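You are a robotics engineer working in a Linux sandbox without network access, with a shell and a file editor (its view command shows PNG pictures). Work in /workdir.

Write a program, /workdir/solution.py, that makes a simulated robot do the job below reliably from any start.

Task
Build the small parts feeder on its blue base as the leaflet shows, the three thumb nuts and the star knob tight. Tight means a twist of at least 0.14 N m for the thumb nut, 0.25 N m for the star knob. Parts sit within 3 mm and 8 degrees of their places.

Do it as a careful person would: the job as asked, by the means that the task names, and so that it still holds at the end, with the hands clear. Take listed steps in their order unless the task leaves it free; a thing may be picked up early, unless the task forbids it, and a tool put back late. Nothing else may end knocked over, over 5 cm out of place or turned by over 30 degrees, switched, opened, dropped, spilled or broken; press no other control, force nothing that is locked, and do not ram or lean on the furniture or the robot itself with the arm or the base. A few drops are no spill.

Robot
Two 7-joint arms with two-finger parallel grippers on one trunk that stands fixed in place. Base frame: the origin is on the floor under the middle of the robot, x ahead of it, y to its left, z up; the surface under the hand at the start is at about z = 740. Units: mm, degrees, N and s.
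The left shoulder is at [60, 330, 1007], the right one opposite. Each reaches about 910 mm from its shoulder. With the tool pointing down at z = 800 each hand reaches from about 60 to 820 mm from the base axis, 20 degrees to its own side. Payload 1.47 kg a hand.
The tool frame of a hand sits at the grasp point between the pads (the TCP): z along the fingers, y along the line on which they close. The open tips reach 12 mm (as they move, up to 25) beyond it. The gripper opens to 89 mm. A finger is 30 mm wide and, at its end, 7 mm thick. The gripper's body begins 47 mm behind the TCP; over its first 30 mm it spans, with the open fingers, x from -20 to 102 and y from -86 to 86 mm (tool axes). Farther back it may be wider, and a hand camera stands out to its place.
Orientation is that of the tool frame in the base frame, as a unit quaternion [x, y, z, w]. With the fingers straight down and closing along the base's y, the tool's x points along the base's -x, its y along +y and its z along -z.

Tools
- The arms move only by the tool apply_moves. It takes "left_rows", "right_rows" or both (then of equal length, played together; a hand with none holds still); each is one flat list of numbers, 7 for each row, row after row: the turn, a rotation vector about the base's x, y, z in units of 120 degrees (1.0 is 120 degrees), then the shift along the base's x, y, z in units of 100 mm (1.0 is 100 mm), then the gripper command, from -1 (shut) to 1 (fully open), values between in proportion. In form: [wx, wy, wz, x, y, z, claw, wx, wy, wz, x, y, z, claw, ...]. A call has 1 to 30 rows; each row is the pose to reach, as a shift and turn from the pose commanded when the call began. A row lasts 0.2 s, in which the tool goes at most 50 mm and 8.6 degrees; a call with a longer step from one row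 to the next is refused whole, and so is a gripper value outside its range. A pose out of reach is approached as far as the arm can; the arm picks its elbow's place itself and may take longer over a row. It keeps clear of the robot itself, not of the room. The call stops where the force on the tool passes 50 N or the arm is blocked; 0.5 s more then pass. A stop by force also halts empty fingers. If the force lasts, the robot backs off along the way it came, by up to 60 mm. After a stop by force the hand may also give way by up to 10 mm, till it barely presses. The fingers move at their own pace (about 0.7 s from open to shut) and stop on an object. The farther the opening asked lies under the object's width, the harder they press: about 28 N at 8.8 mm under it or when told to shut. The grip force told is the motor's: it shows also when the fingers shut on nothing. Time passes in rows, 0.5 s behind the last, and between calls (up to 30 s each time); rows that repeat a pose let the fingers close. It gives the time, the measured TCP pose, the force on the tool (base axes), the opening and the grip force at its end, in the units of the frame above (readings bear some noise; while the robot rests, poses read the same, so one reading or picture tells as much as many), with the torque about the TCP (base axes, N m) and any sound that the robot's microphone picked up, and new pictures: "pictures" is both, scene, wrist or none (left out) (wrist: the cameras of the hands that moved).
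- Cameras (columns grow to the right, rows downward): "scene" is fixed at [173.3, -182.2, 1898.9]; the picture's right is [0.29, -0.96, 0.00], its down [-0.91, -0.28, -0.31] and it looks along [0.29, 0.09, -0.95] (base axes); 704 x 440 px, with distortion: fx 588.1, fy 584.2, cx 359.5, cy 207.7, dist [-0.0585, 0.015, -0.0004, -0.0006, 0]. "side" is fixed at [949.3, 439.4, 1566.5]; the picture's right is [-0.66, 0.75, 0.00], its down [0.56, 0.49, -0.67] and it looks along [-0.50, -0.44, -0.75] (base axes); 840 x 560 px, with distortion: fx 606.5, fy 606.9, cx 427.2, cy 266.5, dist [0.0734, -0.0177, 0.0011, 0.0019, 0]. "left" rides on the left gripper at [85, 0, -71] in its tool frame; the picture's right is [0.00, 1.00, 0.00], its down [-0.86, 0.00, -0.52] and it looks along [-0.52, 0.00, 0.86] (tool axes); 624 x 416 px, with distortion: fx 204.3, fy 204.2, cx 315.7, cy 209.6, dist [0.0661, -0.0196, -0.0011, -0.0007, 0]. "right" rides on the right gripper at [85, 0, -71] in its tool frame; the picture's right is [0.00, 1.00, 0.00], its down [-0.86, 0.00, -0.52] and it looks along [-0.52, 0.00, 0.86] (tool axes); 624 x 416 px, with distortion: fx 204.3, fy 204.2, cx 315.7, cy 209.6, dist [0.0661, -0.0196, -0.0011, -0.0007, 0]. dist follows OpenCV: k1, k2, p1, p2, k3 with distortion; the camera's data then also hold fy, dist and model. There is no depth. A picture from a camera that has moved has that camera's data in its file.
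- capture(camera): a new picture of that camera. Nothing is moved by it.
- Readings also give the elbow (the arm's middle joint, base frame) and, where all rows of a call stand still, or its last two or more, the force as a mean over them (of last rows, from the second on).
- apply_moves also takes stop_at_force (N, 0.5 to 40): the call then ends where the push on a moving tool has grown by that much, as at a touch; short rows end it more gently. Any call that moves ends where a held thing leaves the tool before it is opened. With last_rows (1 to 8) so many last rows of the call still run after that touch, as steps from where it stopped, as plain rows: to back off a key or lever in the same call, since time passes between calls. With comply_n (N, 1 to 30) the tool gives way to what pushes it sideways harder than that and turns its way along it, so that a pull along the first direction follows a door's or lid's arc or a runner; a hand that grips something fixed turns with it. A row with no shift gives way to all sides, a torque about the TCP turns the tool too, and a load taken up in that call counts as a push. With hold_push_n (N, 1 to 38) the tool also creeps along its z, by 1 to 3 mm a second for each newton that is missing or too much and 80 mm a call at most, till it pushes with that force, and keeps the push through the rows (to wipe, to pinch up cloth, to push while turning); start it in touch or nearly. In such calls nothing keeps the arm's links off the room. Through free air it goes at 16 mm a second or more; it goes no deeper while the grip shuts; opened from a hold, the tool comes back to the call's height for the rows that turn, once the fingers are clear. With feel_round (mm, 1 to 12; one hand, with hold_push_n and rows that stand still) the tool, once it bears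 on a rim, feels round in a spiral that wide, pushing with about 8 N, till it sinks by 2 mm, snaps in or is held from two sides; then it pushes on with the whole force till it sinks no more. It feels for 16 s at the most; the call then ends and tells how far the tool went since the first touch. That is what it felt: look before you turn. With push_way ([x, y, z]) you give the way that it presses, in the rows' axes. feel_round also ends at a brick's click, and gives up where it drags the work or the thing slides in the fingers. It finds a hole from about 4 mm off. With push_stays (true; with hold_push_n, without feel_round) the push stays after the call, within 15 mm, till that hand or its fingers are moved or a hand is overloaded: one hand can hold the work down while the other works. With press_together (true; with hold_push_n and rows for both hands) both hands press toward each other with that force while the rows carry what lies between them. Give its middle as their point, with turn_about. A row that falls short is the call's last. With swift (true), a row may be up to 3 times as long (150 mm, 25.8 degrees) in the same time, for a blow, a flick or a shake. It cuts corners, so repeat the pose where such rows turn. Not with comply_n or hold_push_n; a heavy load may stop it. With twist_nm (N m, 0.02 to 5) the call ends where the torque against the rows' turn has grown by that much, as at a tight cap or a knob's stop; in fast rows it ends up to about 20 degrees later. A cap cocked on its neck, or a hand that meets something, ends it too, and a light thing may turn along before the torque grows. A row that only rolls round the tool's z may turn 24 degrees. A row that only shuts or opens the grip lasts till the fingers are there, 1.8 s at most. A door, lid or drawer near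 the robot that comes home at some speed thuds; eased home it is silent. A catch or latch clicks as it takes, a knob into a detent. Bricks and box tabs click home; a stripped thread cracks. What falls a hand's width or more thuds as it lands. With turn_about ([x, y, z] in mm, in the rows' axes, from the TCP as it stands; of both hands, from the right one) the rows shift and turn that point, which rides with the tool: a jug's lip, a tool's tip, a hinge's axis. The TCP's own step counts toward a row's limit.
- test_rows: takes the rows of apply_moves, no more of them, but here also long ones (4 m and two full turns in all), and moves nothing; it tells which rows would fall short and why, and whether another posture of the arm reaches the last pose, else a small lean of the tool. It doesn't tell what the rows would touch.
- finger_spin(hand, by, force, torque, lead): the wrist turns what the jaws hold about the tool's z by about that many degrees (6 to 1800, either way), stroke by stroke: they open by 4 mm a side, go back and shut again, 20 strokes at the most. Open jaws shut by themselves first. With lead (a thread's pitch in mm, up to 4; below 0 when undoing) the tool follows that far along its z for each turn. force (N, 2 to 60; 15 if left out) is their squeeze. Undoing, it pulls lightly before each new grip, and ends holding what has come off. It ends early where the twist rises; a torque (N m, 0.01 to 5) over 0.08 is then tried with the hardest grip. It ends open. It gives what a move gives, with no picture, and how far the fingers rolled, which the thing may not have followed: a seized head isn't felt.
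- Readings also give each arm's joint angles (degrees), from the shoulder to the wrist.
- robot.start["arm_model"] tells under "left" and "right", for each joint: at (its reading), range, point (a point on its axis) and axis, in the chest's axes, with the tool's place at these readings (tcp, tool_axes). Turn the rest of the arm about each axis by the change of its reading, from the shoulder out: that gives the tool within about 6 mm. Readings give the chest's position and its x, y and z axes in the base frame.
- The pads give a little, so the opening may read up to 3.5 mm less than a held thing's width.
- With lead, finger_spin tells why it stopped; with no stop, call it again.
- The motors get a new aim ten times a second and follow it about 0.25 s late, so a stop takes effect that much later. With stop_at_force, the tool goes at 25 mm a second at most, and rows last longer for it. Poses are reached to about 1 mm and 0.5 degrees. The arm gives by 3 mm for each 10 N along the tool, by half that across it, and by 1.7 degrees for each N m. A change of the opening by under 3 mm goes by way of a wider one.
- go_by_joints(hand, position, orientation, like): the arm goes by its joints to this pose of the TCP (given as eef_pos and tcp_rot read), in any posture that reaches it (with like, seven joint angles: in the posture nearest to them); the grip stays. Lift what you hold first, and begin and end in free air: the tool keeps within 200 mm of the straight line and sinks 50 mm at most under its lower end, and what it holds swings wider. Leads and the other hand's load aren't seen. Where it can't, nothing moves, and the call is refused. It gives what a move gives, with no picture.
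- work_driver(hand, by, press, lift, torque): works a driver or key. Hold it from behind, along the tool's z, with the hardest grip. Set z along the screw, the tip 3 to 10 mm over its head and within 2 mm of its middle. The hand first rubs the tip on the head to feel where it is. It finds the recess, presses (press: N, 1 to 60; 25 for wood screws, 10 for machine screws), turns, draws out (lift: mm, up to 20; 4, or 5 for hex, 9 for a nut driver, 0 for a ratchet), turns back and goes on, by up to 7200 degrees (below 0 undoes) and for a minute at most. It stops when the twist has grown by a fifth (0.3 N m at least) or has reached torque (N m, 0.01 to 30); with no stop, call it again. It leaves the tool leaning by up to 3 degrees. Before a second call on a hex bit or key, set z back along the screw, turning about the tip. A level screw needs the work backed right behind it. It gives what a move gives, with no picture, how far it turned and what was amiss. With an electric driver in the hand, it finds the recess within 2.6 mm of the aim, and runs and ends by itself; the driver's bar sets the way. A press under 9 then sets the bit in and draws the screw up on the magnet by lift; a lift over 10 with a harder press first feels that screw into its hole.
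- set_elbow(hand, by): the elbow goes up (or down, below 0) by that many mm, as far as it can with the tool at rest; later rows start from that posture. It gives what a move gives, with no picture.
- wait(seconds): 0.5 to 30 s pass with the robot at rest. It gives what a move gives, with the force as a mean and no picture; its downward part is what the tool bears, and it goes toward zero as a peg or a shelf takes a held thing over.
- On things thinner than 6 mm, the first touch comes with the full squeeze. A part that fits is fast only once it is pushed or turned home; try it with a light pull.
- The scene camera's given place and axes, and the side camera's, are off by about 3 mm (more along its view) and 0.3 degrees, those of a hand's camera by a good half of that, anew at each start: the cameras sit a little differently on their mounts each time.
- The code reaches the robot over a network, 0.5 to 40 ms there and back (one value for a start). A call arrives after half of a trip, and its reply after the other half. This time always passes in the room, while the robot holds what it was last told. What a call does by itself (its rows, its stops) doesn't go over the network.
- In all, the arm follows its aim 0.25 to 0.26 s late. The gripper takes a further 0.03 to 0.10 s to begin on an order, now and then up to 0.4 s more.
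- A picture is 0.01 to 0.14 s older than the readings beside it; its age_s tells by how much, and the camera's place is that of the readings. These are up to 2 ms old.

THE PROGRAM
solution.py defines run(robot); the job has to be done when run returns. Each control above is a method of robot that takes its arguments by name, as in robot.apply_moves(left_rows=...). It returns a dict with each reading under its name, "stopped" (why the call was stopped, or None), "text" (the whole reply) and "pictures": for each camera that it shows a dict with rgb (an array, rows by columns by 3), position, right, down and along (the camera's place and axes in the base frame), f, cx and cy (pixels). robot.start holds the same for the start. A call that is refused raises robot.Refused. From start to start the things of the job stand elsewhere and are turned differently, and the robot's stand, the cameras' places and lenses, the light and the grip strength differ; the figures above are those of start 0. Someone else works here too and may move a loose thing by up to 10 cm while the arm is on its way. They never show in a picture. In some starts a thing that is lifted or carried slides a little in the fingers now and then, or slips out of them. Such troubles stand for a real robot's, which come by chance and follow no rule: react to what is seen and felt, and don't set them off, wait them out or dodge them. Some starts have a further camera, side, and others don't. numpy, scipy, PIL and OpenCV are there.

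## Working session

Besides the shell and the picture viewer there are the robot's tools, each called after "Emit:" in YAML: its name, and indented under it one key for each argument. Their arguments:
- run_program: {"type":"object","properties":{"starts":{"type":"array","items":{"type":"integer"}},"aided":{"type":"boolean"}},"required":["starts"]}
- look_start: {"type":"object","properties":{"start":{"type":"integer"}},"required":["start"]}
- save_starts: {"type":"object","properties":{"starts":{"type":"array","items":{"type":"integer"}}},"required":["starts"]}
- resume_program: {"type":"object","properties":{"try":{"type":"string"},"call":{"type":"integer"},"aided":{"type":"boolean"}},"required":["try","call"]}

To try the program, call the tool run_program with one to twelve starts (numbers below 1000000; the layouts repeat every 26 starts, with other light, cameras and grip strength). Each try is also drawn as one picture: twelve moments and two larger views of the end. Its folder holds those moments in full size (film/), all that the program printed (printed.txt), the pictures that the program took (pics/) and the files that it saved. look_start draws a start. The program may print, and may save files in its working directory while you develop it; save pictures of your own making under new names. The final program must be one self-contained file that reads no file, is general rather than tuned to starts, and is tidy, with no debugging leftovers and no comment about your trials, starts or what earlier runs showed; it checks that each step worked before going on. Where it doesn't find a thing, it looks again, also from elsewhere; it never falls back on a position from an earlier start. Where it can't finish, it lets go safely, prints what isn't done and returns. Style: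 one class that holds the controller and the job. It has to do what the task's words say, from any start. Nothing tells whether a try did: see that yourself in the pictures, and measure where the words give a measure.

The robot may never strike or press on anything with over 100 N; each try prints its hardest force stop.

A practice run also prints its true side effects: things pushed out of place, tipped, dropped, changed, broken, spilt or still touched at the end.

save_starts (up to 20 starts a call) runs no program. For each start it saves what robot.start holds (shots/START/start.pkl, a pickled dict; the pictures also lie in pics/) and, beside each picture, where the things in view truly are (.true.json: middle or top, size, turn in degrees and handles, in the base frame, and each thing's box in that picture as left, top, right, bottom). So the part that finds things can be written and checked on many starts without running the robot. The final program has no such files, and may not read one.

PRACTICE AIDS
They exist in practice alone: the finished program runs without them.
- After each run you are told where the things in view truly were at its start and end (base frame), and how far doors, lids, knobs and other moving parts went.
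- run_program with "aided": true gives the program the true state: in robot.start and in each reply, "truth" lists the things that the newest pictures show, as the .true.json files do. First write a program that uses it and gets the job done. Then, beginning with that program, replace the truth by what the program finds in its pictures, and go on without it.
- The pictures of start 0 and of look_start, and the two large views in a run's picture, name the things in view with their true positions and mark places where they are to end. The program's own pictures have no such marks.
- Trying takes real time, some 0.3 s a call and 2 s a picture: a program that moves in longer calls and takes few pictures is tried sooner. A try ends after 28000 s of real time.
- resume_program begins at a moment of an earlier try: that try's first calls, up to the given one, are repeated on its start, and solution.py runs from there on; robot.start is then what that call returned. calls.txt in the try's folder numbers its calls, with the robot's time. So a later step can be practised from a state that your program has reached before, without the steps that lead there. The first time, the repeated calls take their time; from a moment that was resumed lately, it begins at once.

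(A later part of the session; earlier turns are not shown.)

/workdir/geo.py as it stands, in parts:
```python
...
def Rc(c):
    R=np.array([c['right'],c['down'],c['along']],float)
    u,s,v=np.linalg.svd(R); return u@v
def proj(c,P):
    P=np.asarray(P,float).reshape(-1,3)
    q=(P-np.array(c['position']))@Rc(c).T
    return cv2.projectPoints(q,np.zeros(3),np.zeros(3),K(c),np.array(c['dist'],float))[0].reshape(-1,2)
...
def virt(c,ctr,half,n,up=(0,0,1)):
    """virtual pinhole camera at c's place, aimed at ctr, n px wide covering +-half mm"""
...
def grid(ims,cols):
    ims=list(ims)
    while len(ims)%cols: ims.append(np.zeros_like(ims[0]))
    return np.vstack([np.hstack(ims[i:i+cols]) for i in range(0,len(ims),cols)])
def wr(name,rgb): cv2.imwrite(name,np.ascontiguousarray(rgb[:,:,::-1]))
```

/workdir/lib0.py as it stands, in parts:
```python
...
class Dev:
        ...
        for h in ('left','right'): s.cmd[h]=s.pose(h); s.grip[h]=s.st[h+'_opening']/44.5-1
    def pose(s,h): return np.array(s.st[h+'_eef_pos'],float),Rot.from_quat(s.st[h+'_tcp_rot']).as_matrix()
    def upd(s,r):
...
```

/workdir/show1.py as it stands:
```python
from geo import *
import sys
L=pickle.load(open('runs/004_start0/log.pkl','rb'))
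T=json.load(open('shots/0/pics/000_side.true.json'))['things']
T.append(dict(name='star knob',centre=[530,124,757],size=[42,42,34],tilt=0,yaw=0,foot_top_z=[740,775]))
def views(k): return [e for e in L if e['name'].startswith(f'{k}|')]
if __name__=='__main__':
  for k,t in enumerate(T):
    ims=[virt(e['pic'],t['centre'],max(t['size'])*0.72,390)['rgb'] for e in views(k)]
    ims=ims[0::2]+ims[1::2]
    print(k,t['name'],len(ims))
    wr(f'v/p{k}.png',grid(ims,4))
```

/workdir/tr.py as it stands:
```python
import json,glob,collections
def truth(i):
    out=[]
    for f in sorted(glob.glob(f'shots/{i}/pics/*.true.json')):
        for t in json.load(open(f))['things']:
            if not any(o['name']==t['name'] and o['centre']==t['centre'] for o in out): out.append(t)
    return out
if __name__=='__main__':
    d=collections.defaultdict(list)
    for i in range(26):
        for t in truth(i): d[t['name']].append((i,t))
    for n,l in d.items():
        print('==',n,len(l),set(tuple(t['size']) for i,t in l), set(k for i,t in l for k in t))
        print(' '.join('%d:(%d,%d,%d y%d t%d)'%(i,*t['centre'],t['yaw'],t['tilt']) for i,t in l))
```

View /workdir/v/p2.png

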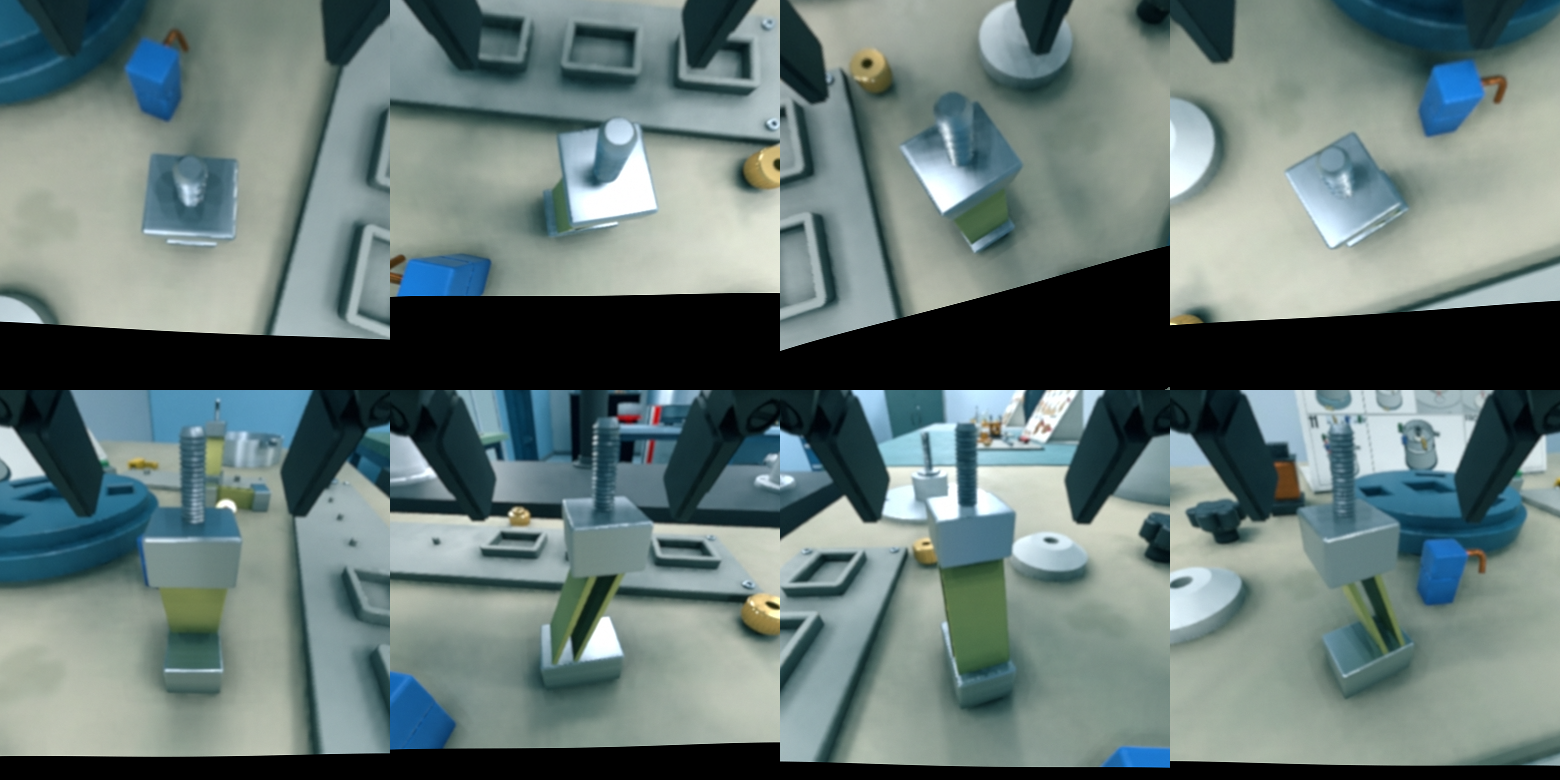

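View /workdir/v/p4.png

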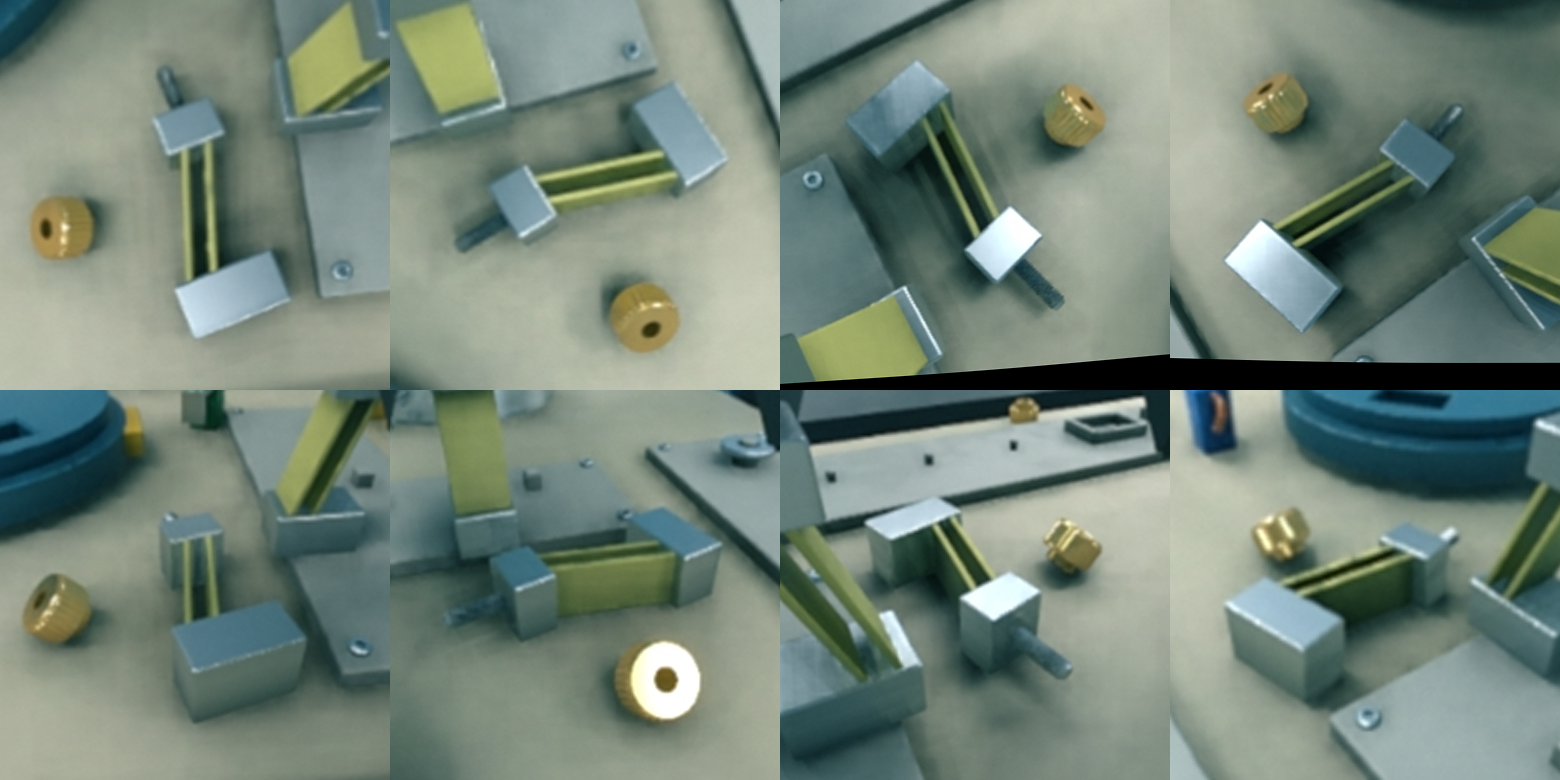

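View /workdir/v/p0.png

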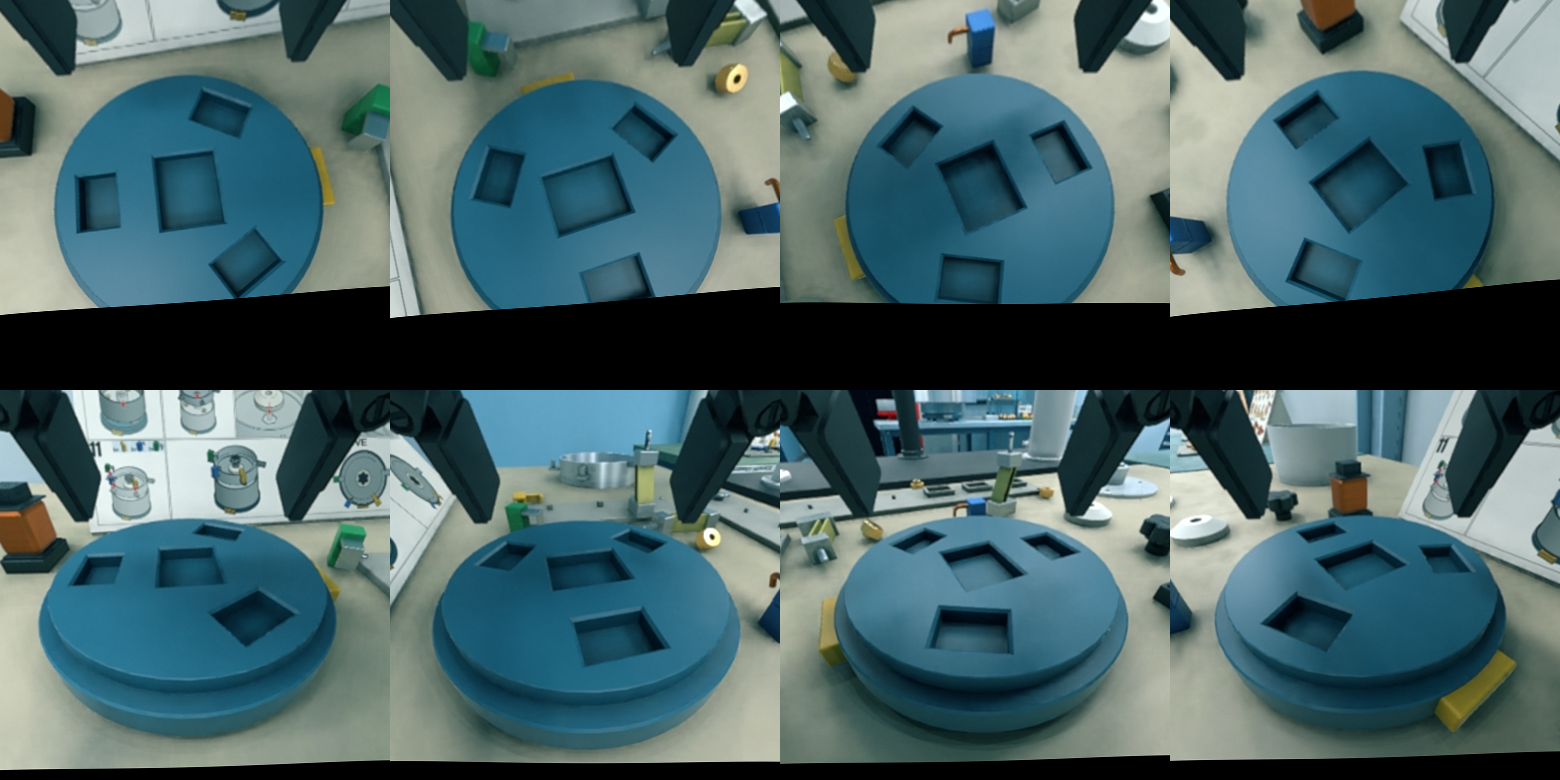

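View /workdir/v/p5.png

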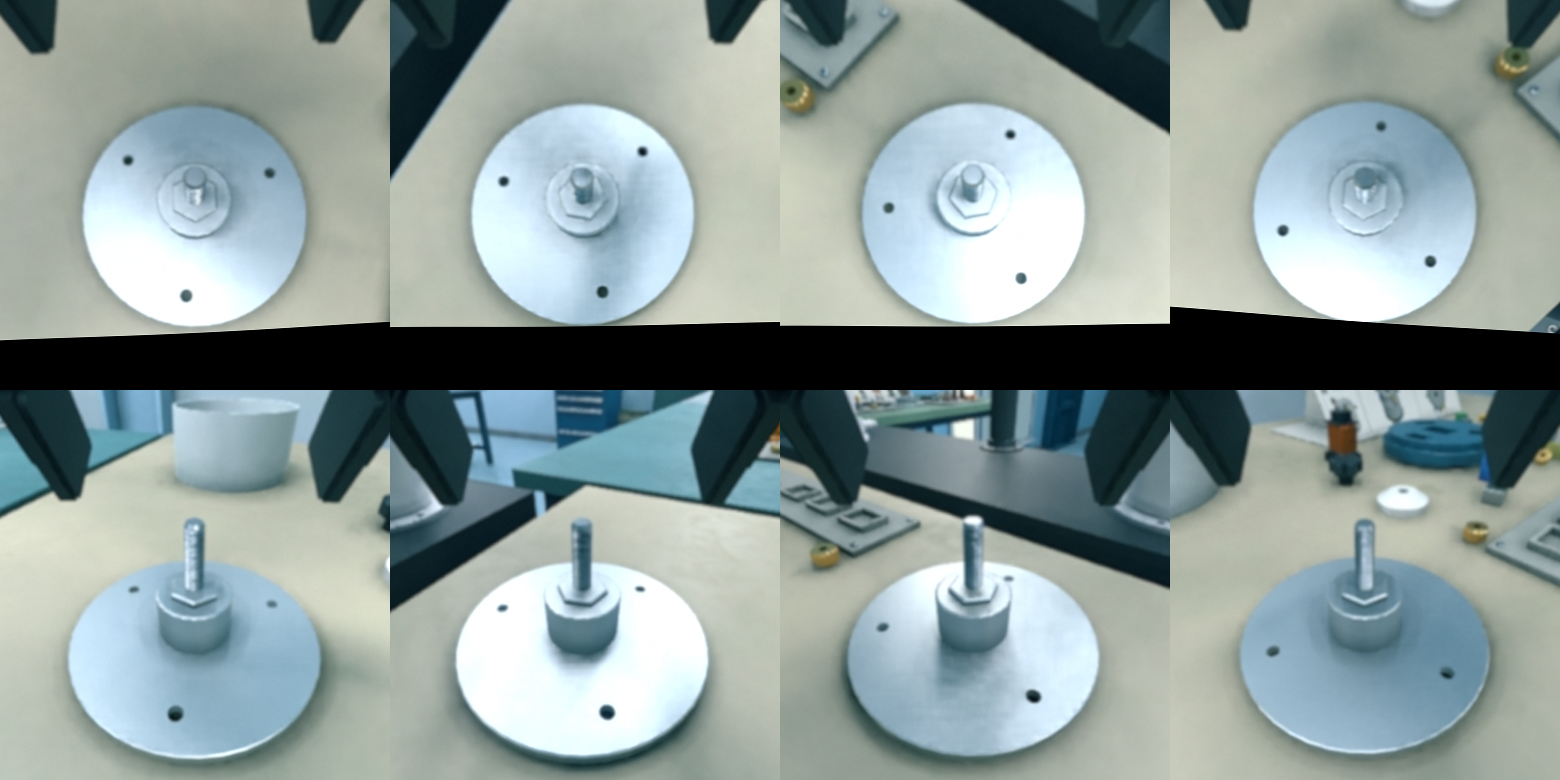

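View /workdir/v/p7.png

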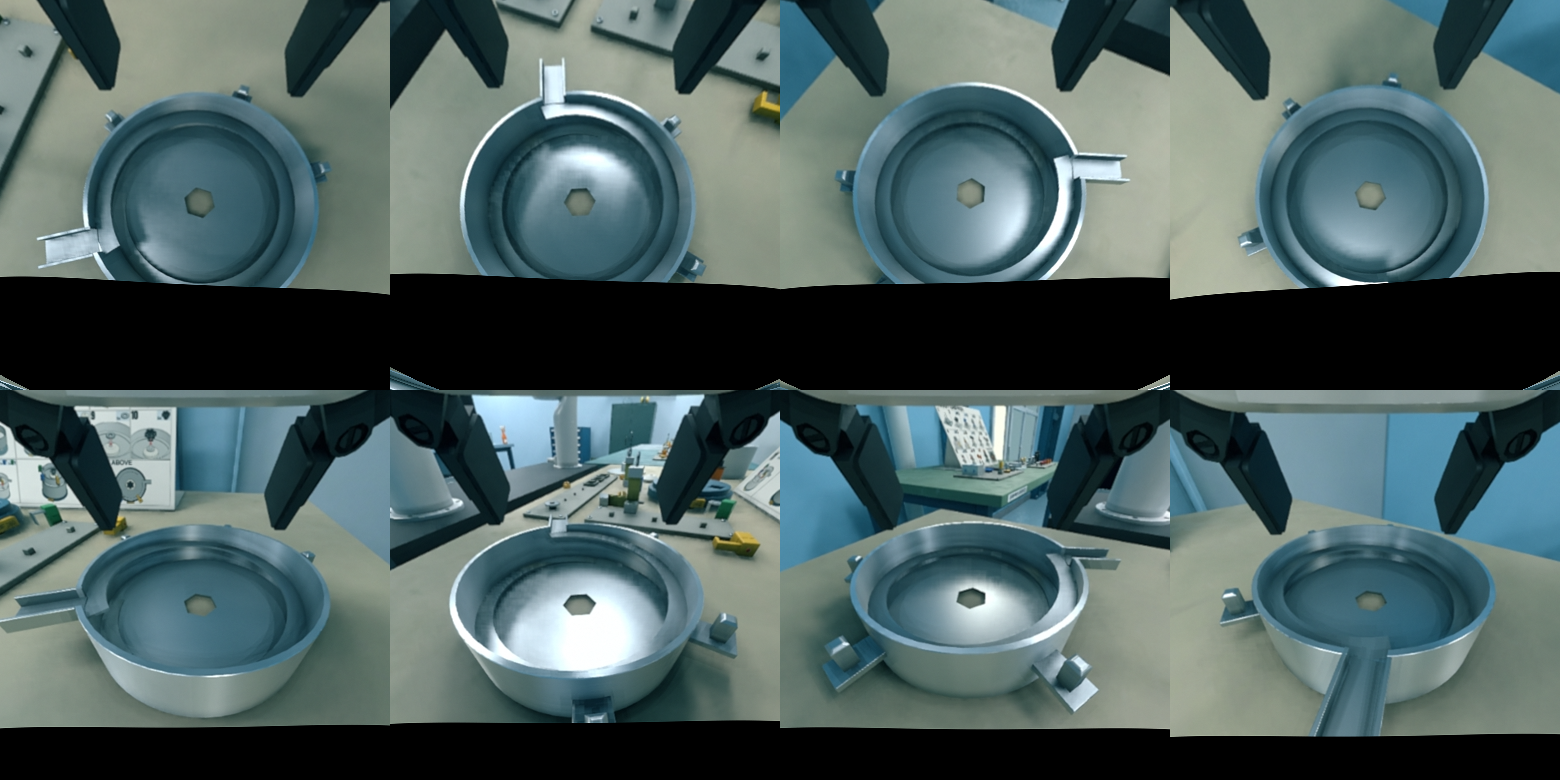

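```bash
cd /workdir; python3 - <<'E'
from show1 import *
def row(k,idx,sc=0.72):
    t=T[k];v=views(k)
    return [virt(v[i]['pic'],t['centre'],max(t['size'])*sc,260)['rgb'] for i in idx]
I=[0,4,1,3,5,7]
wr('v/a.png',grid(row(1,I)+row(16,I)+row(8,I)+row(9,I,0.9),6))
wr('v/b.png',grid(row(10,I)+row(11,I)+row(12,I)+row(13,I,0.9)+row(14,I,0.9),6))
E
```

```text
(no output)
```

View /workdir/v/a.png

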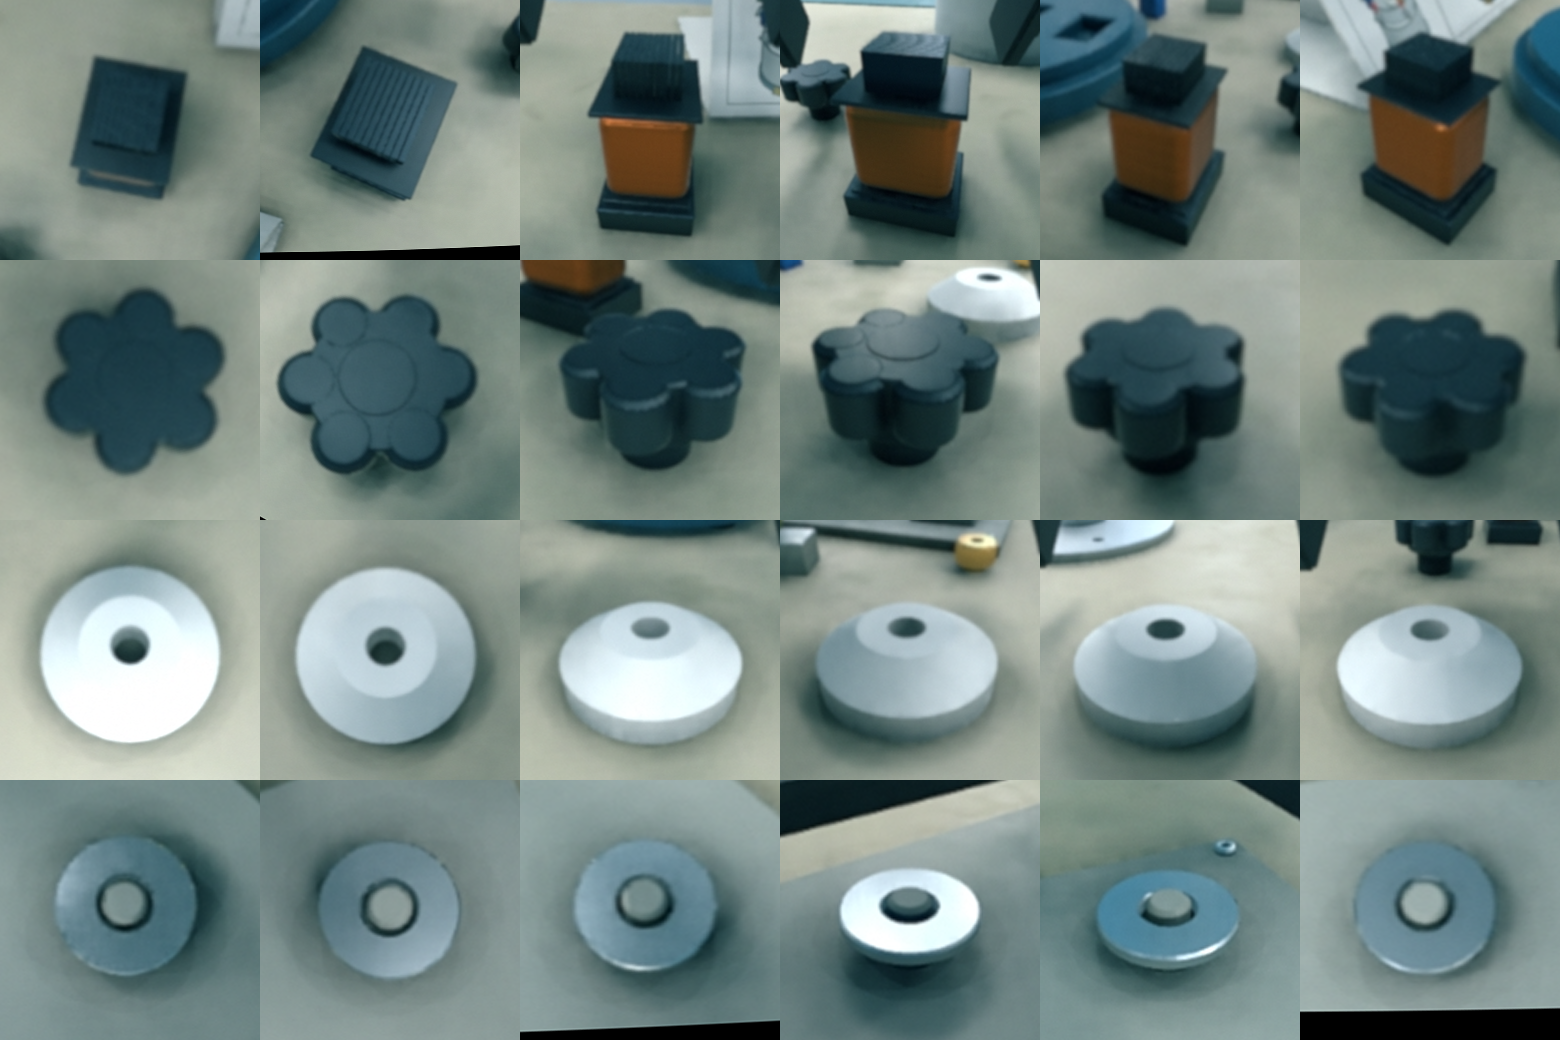

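View /workdir/v/b.png

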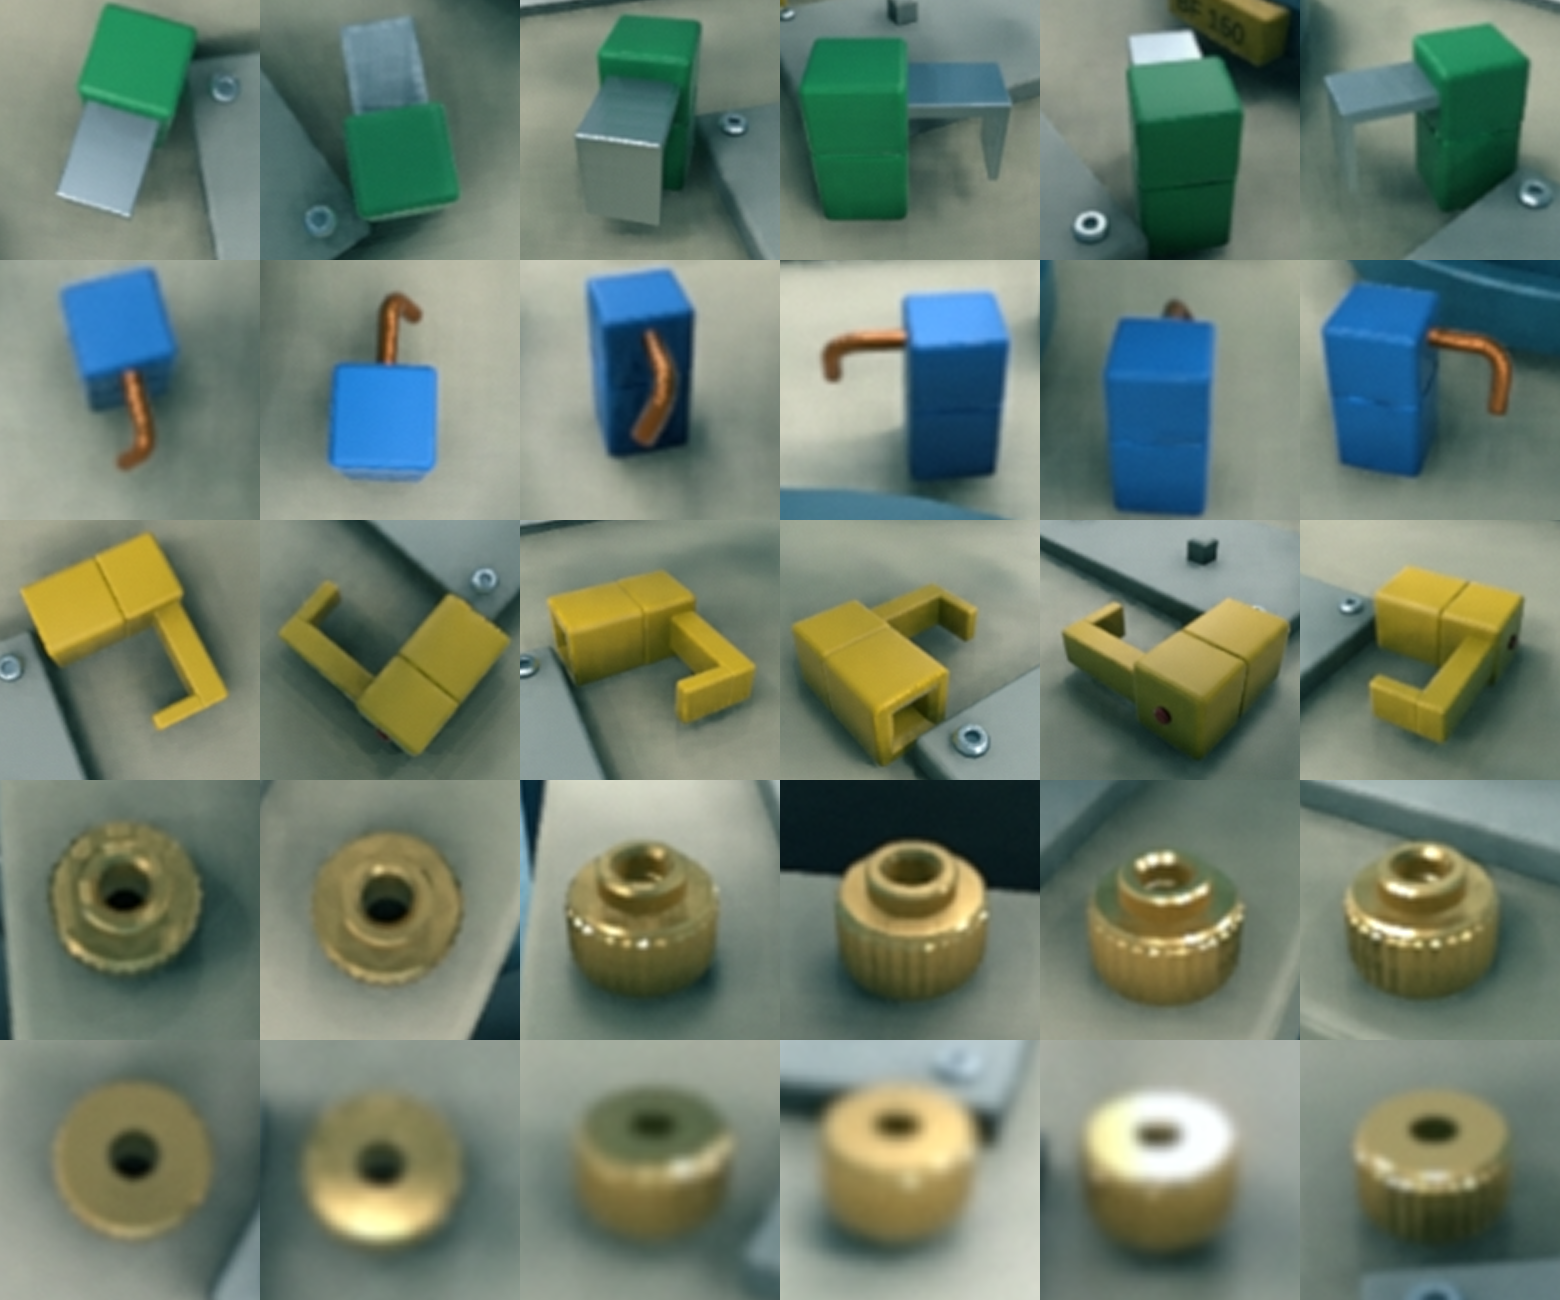

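```bash
cd /workdir
cat > fit0.py <<'E'
# model measuring tool (development only)
import numpy as np, cv2
from scipy.spatial.transform import Rotation as Rot
from geo import *
def T_(p=(0,0,0),z=0,y=0,x=0):
    T=np.eye(4);T[:3,:3]=Rot.from_euler('ZYX',[z,y,x],degrees=True).as_matrix();T[:3,3]=p;return T
def box(x0,x1,y0,y1,z0,z1,T=None): return ('box',(x0,x1,y0,y1,z0,z1),np.eye(4) if T is None else T)
def ring(ri,ro,z0,z1,T=None,rt=None): return ('ring',(ri,ro,z0,z1,ro if rt is None else rt),np.eye(4) if T is None else T)
def line(pts,T=None): return ('line',np.array(pts,float),np.eye(4) if T is None else T)
def rect(a,b,z,T=None): return line([(-a,-b,z),(a,-b,z),(a,b,z),(-a,b,z),(-a,-b,z)],T)
def hexa(af,z,T=None): return line([(af/3**.5*np.cos(k*np.pi/3),af/3**.5*np.sin(k*np.pi/3),z) for k in range(7)],T)
def ap(T,P): return P@T[:3,:3].T+T[:3,3]
def edges(M,eye):
    P=[];D=[];I=[]
    def seg(a,b,T,n=8):
        a=np.array(a,float);b=np.array(b,float);f=(np.linspace(.15,.85,n))[:,None]
        P.append(ap(T,a+(b-a)*f));D.append(np.tile(T[:3,:3]@(b-a)/(np.linalg.norm(b-a)+1e-9),(n,1)))
    def circ(r,z,T,n=48):
        a=np.arange(n)*2*np.pi/n
        P.append(ap(T,np.c_[r*np.cos(a),r*np.sin(a),np.full(n,z)]));D.append(np.c_[-np.sin(a),np.cos(a),0*a]@T[:3,:3].T)
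    for k,v,T in M:
        if k=='box':
            x,y,z=v[:2],v[2:4],v[4:]
            for i in (0,1):
                for j in (0,1):
                    seg((x[0],y[i],z[j]),(x[1],y[i],z[j]),T);seg((x[i],y[0],z[j]),(x[i],y[1],z[j]),T);seg((x[i],y[j],z[0]),(x[i],y[j],z[1]),T)
        elif k=='line':
            for a,b in zip(v[:-1],v[1:]): seg(a,b,T)
        else:
            ri,ro,z0,z1,rt=v
            circ(ro,z0,T);circ(rt,z1,T)
            if ri>0: circ(ri,z0,T);circ(ri,z1,T)
            e=ap(np.linalg.inv(T),eye);d=np.hypot(e[0],e[1]);a0=np.arctan2(e[1],e[0])
            c=(ro+(rt-ro)*(e[2]-z0)/(z1-z0))/d
            da=np.arccos(np.clip(c,-1,1))
            for a in (a0+da,a0-da):
                k=1 if abs(c)<1 else 0
                seg((k*ro*np.cos(a),k*ro*np.sin(a),z0+(1-k)*.5),(k*rt*np.cos(a),k*rt*np.sin(a),z1-(1-k)*.5),T)
    return np.vstack(P),np.vstack(D)
def hidden(M,P,eye,e=0.25):
    H=np.zeros(len(P),bool)
    for k,v,T in M:
        if k=='line': continue
        Ti=np.linalg.inv(T);p=ap(Ti,P);d=ap(Ti,eye)-p;d[np.abs(d)<1e-9]=1e-9
        if k=='box':
            lo=np.array(v[0::2])+e;hi=np.array(v[1::2])-e
            a=(lo-p)/d;b=(hi-p)/d
            H|=np.maximum(np.minimum(a,b).max(1),0)<np.minimum(np.maximum(a,b).min(1),1)
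        else:
            ri,ro,z0,z1,rt=v
            a=(z0+e-p[:,2])/d[:,2];b=(z1-e-p[:,2])/d[:,2]
            t0=np.maximum(np.minimum(a,b),0);t1=np.minimum(np.maximum(a,b),1)
            A=(d[:,:2]**2).sum(1);tc=np.clip(-(p[:,:2]*d[:,:2]).sum(1)/A,t0,t1)
            r=lambda t:np.linalg.norm(p[:,:2]+d[:,:2]*t[:,None],axis=1)
            H|=(t0<t1)&(r(tc)<min(ro,rt)-e)&(np.maximum(r(t0),r(t1))>ri+(e if ri else 0))
    return H
FING=[box(-16,16,s*48-6,s*48+6,-30,13) for s in(1,-1)]+[box(-20,20,-86,-30,-60,-25),box(-20,20,30,86,-60,-25)]
def prep(e):
    c=e['pic'];im=np.sqrt(c['rgb'].astype(np.float32)+8)
    im=cv2.GaussianBlur(im,(0,0),0.6)
    e['gx']=cv2.Sobel(im,-1,1,0,scale=1/8);e['gy']=cv2.Sobel(im,-1,0,1,scale=1/8)
    T=np.eye(4);T[:3,:3]=Rc(c).T;T[:3,3]=c['position'];e['Tc']=T
    h=e['cam'];Tt=np.eye(4);Tt[:3,:3]=Rot.from_quat(e['st'][h+'_tcp_rot']).as_matrix();Tt[:3,3]=e['st'][h+'_eef_pos'];e['Tt']=Tt
    return e
def dT(v):
    T=np.eye(4);T[:3,:3]=Rot.from_rotvec(v[3:],degrees=True).as_matrix();T[:3,3]=v[:3];return T
def camT(e,cal): return e['Tc']@dT(cal[e['cam']])
def pr(e,Tc,P):
    c=e['pic'];q=ap(np.linalg.inv(Tc),P);x=q[:,0]/q[:,2];y=q[:,1]/q[:,2];k1,k2,p1,p2,k3=c['dist'];r2=x*x+y*y
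    g=1+k1*r2+k2*r2*r2
    return np.c_[(x*g+2*p1*x*y+p2*(r2+2*x*x))*c['f']+c['cx'],(y*g+p1*(r2+2*y*y)+2*p2*x*y)*c['fy']+c['cy']]
def uvs(e,cal,M,To):
    Tc=camT(e,cal);eye=ap(np.linalg.inv(To),Tc[:3,3]);P,D=edges(M,eye)
    return pr(e,Tc,ap(To,P)),P,D,eye,Tc
def match(e,cal,M,To,R):
    uv,P,D,eye,Tc=uvs(e,cal,M,To)
    t=pr(e,Tc,ap(To,P+D*.5))-uv;t/=np.linalg.norm(t,axis=1)[:,None]+1e-9;n=np.c_[-t[:,1],t[:,0]]
    ok=~hidden(M,P,eye)&(uv>4).all(1)&(uv[:,0]<620)&(uv[:,1]<412)
    Ti=np.linalg.inv(e['Tt']);ok&=~hidden(FING,ap(Ti@To,P),ap(Ti,Tc[:3,3]))
    s=np.arange(-R*2-1,R*2+1.01,.25)
    m=(uv[:,None]+n[:,None]*s[None,:,None]).astype(np.float32)
    gx=cv2.remap(e['gx'],m[...,0],m[...,1],cv2.INTER_CUBIC);gy=cv2.remap(e['gy'],m[...,0],m[...,1],cv2.INTER_CUBIC)
    gn=np.linalg.norm(gx*n[:,None,:1]+gy*n[:,None,1:],axis=2);gt=np.linalg.norm(gx*t[:,None,:1]+gy*t[:,None,1:],axis=2)
    pk=np.zeros_like(gn,bool);pk[:,1:-1]=(gn[:,1:-1]>=gn[:,:-2])&(gn[:,1:-1]>gn[:,2:])
    g=np.maximum(gn-2*gt,0);w=pk*g/(g+.5)*np.exp(-.5*(s/R)**2)
    k=w.argmax(1);i=np.arange(len(k));w=w[i,k]*ok
    return uv+n*s[k][:,None],n,w,ok
def overlay(e,cal,M,To,ctr,half,n=390):
    c=dict(e['pic']);Tc=camT(e,cal);c.update(position=Tc[:3,3],right=Tc[:3,0],down=Tc[:3,1],along=Tc[:3,2])
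    v=virt(c,ctr,half,n);eye=ap(np.linalg.inv(To),Tc[:3,3]);P,D=edges(M,eye);P=P[~hidden(M,P,eye)]
    im=np.ascontiguousarray(v['rgb'])
    for u in proj(v,ap(To,P)): cv2.circle(im,tuple(np.round(u*8).astype(int)),7,(255,0,0),-1,cv2.LINE_AA,3)
    return im
def solve(objs,cal,sched,free_cal=True,free_par=True):
    """objs: dict(fn,par(dict),pose(vec xyz,yaw),T0,views,free)"""
    for R in sched:
        names=[];off={}
        n=12
        for i,o in enumerate(objs):
            off[i]=n;n+=6
        poff={}
        for o in objs:
            for k in o['par']:
                if (id(o['par']),k) not in poff: poff[id(o['par']),k]=n;n+=1
        H=np.zeros((n,n));g=np.zeros(n);allr=[]
        for i,o in enumerate(objs):
            M=o['fn'](**o['par']);Ms={k:o['fn'](**{**o['par'],k:o['par'][k]+.02}) for k in o['par']} if free_par else {}
            for e in o['views']:
                tg,nn,w,ok=match(e,cal,M,o['T'],R);sel=w>.05
                f=lambda c,M,T:((uvs(e,c,M,T)[0]-tg)*nn).sum(1)[sel]
                r=f(cal,M,o['T']);w=w[sel]/(1+(r/(R*.5))**2);allr.append(r)
                J=np.zeros((len(r),n))
                for j in range(6):
                    d=np.zeros(6);d[j]=.02
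                    if free_cal: J[:,j+(6 if e['cam']=='right' else 0)]=(f({e['cam']:cal[e['cam']]+d},M,o['T'])-r)/.02
                    if j in o['free']: J[:,off[i]+j]=(f(cal,M,mv(o['T'],d))-r)/.02
                for k in Ms: J[:,poff[id(o['par']),k]]=(f(cal,Ms[k],o['T'])-r)/.02
                J=np.clip(J,-30,30)
                H+=J.T@(J*w[:,None]);g+=J.T@(r*w)
        x=-np.linalg.solve(H+np.eye(n)*2,g)
        cal['left']=cal['left']+x[:6];cal['right']=cal['right']+x[6:12]
        for i,o in enumerate(objs): o['T']=mv(o['T'],x[off[i]:off[i]+6])
        done=set()
        for o in objs:
            for k in o['par']:
                if (id(o['par']),k) not in done: o['par'][k]+=x[poff[id(o['par']),k]];done.add((id(o['par']),k))
    return np.median(np.abs(np.concatenate(allr)))
def mv(T,d):
    T=T.copy();T[:3,:3]=Rot.from_rotvec(d[3:],degrees=True).as_matrix()@T[:3,:3];T[:3,3]+=d[:3];return T
E
cat > fit1.py <<'E'
from fit0 import *
from show1 import views,T as TR
def base(r1,h1,r2,px,py,pr_,sx,sy,tx,tz0,tz1):
    return [ring(0,r1,0,h1),ring(0,r2,h1,34),box(-tx,tx,-93,-84,tz0,tz1),rect(px,py,34)]+[rect(sx,sy,34,T_(z=a)@T_((0,pr_,0))) for a in (0,120,240)]
def coil(h1,fx,fy,h2,h3,cx,cy,wx,wy): return [box(-22,22,-18,18,0,h1),box(-wx,wx,-wy,wy,h1+2,h2),box(-fx,fx,-fy,fy,h2,h3),box(-cx,cx,-cy,cy,h3,66)]
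def spring(fx,h1,h2,h3,x0,x1,hy,sx,sr,lx,la,ly,lg,lt):
    return [box(-fx,fx,-11,11,0,h1),box(x0,x1,-hy,hy,h2,h3),ring(0,sr,h3,89,T_((sx,0,0)))]+[box(s*lg-lt,s*lg+lt,-ly,ly,-26,26,T_((lx,0,35),y=la)) for s in(1,-1)]
def plate(r,h,hr,hh,af,h3,sr,pr_,hole): return [ring(0,r,0,h),ring(0,hr,h,hh),hexa(af,h3,T_(z=30)),ring(0,sr,h3,75)]+[ring(0,hole,h-.01,h+.01,T_(z=a)@T_((0,pr_,0))) for a in (0,120,240)]
def cover(ri,ro,h): return [ring(ri,ro,0,h)]
def cone(r,h,rt,ri): return [ring(0,r,0,h),ring(ri,r,h,18,rt=rt)]
def washer(ri,ro): return [ring(ri,ro,0,3)]
def nut(r,rc,h,ri,H): return [ring(ri,r,h,H),ring(ri,rc,0,h)]
def knob(rb,h1,h2,rl,dl,rc): return [ring(0,rb,0,h1),ring(0,rc,h1,h2)]+[ring(0,rl,h1,h2,T_(z=a)@T_((dl,0,0))) for a in range(0,360,60)]
P=lambda **k:{a:float(b) for a,b in k.items()}
sp=P(fx=16.5,h1=14,h2=57,h3=71,x0=-6,x1=14,hy=11,sx=4,sr=3,lx=-3,la=20,ly=9,lg=3,lt=1)
nu=P(r=9.5,rc=5.5,h=4,ri=3,H=15)
def O(k,fn,par,off=(0,0,0),dyaw=0,free=(0,1,2,5),T=None):
    t=TR[k]
    if T is None: T=T_((*t['centre'][:2],t['foot_top_z'][0]),z=t['yaw']+dyaw)@T_(off)
    return dict(k=k,fn=fn,par=par,T=T,views=[prep(e) for e in views(k)],free=free)
objs=[O(0,base,P(r1=86,h1=22,r2=79,px=24,py=20,pr_=58,sx=18,sy=13,tx=20,tz0=4,tz1=18),(0,3.5,0),free=(0,1,5)),
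 O(1,coil,P(h1=12,fx=20,fy=16,h2=53,h3=55,cx=13,cy=10,wx=18,wy=14)),O(2,spring,sp),O(3,spring,sp),
 O(5,plate,P(r=72,h=5,hr=20,hh=35,af=24,h3=38,sr=5,pr_=58,hole=3.5),free=(0,1,5)),O(6,cover,P(ri=79,ro=82,h=88),free=(0,1)),O(8,cone,P(r=27,h=8,rt=14,ri=5.5),free=(0,1)),
 O(9,washer,P(ri=5.3,ro=14),free=(0,1,2)),O(14,nut,nu,free=(0,1)),O(13,nut,nu,T=T_((228,-50,755),x=180),free=(0,1,2)),
 O(16,knob,P(rb=9,h1=18,h2=32,rl=6,dl=14,rc=14),free=(0,1,5))]
cal={'left':np.zeros(6),'right':np.zeros(6)}
def sheet(objs,name,I=(0,4,1,3,5,7),n=260):
    wr(name,grid([overlay(o['views'][i],cal,o['fn'](**o['par']),o['T'],TR[o['k']]['centre'],max(TR[o['k']]['size'])*.66,n) for o in objs for i in I],len(I)))
if __name__=='__main__':
    sheet([objs[i] for i in (0,1,2,4,10)],'v/a.png')
E
python3 fit1.py
```

```text
(no output)
```

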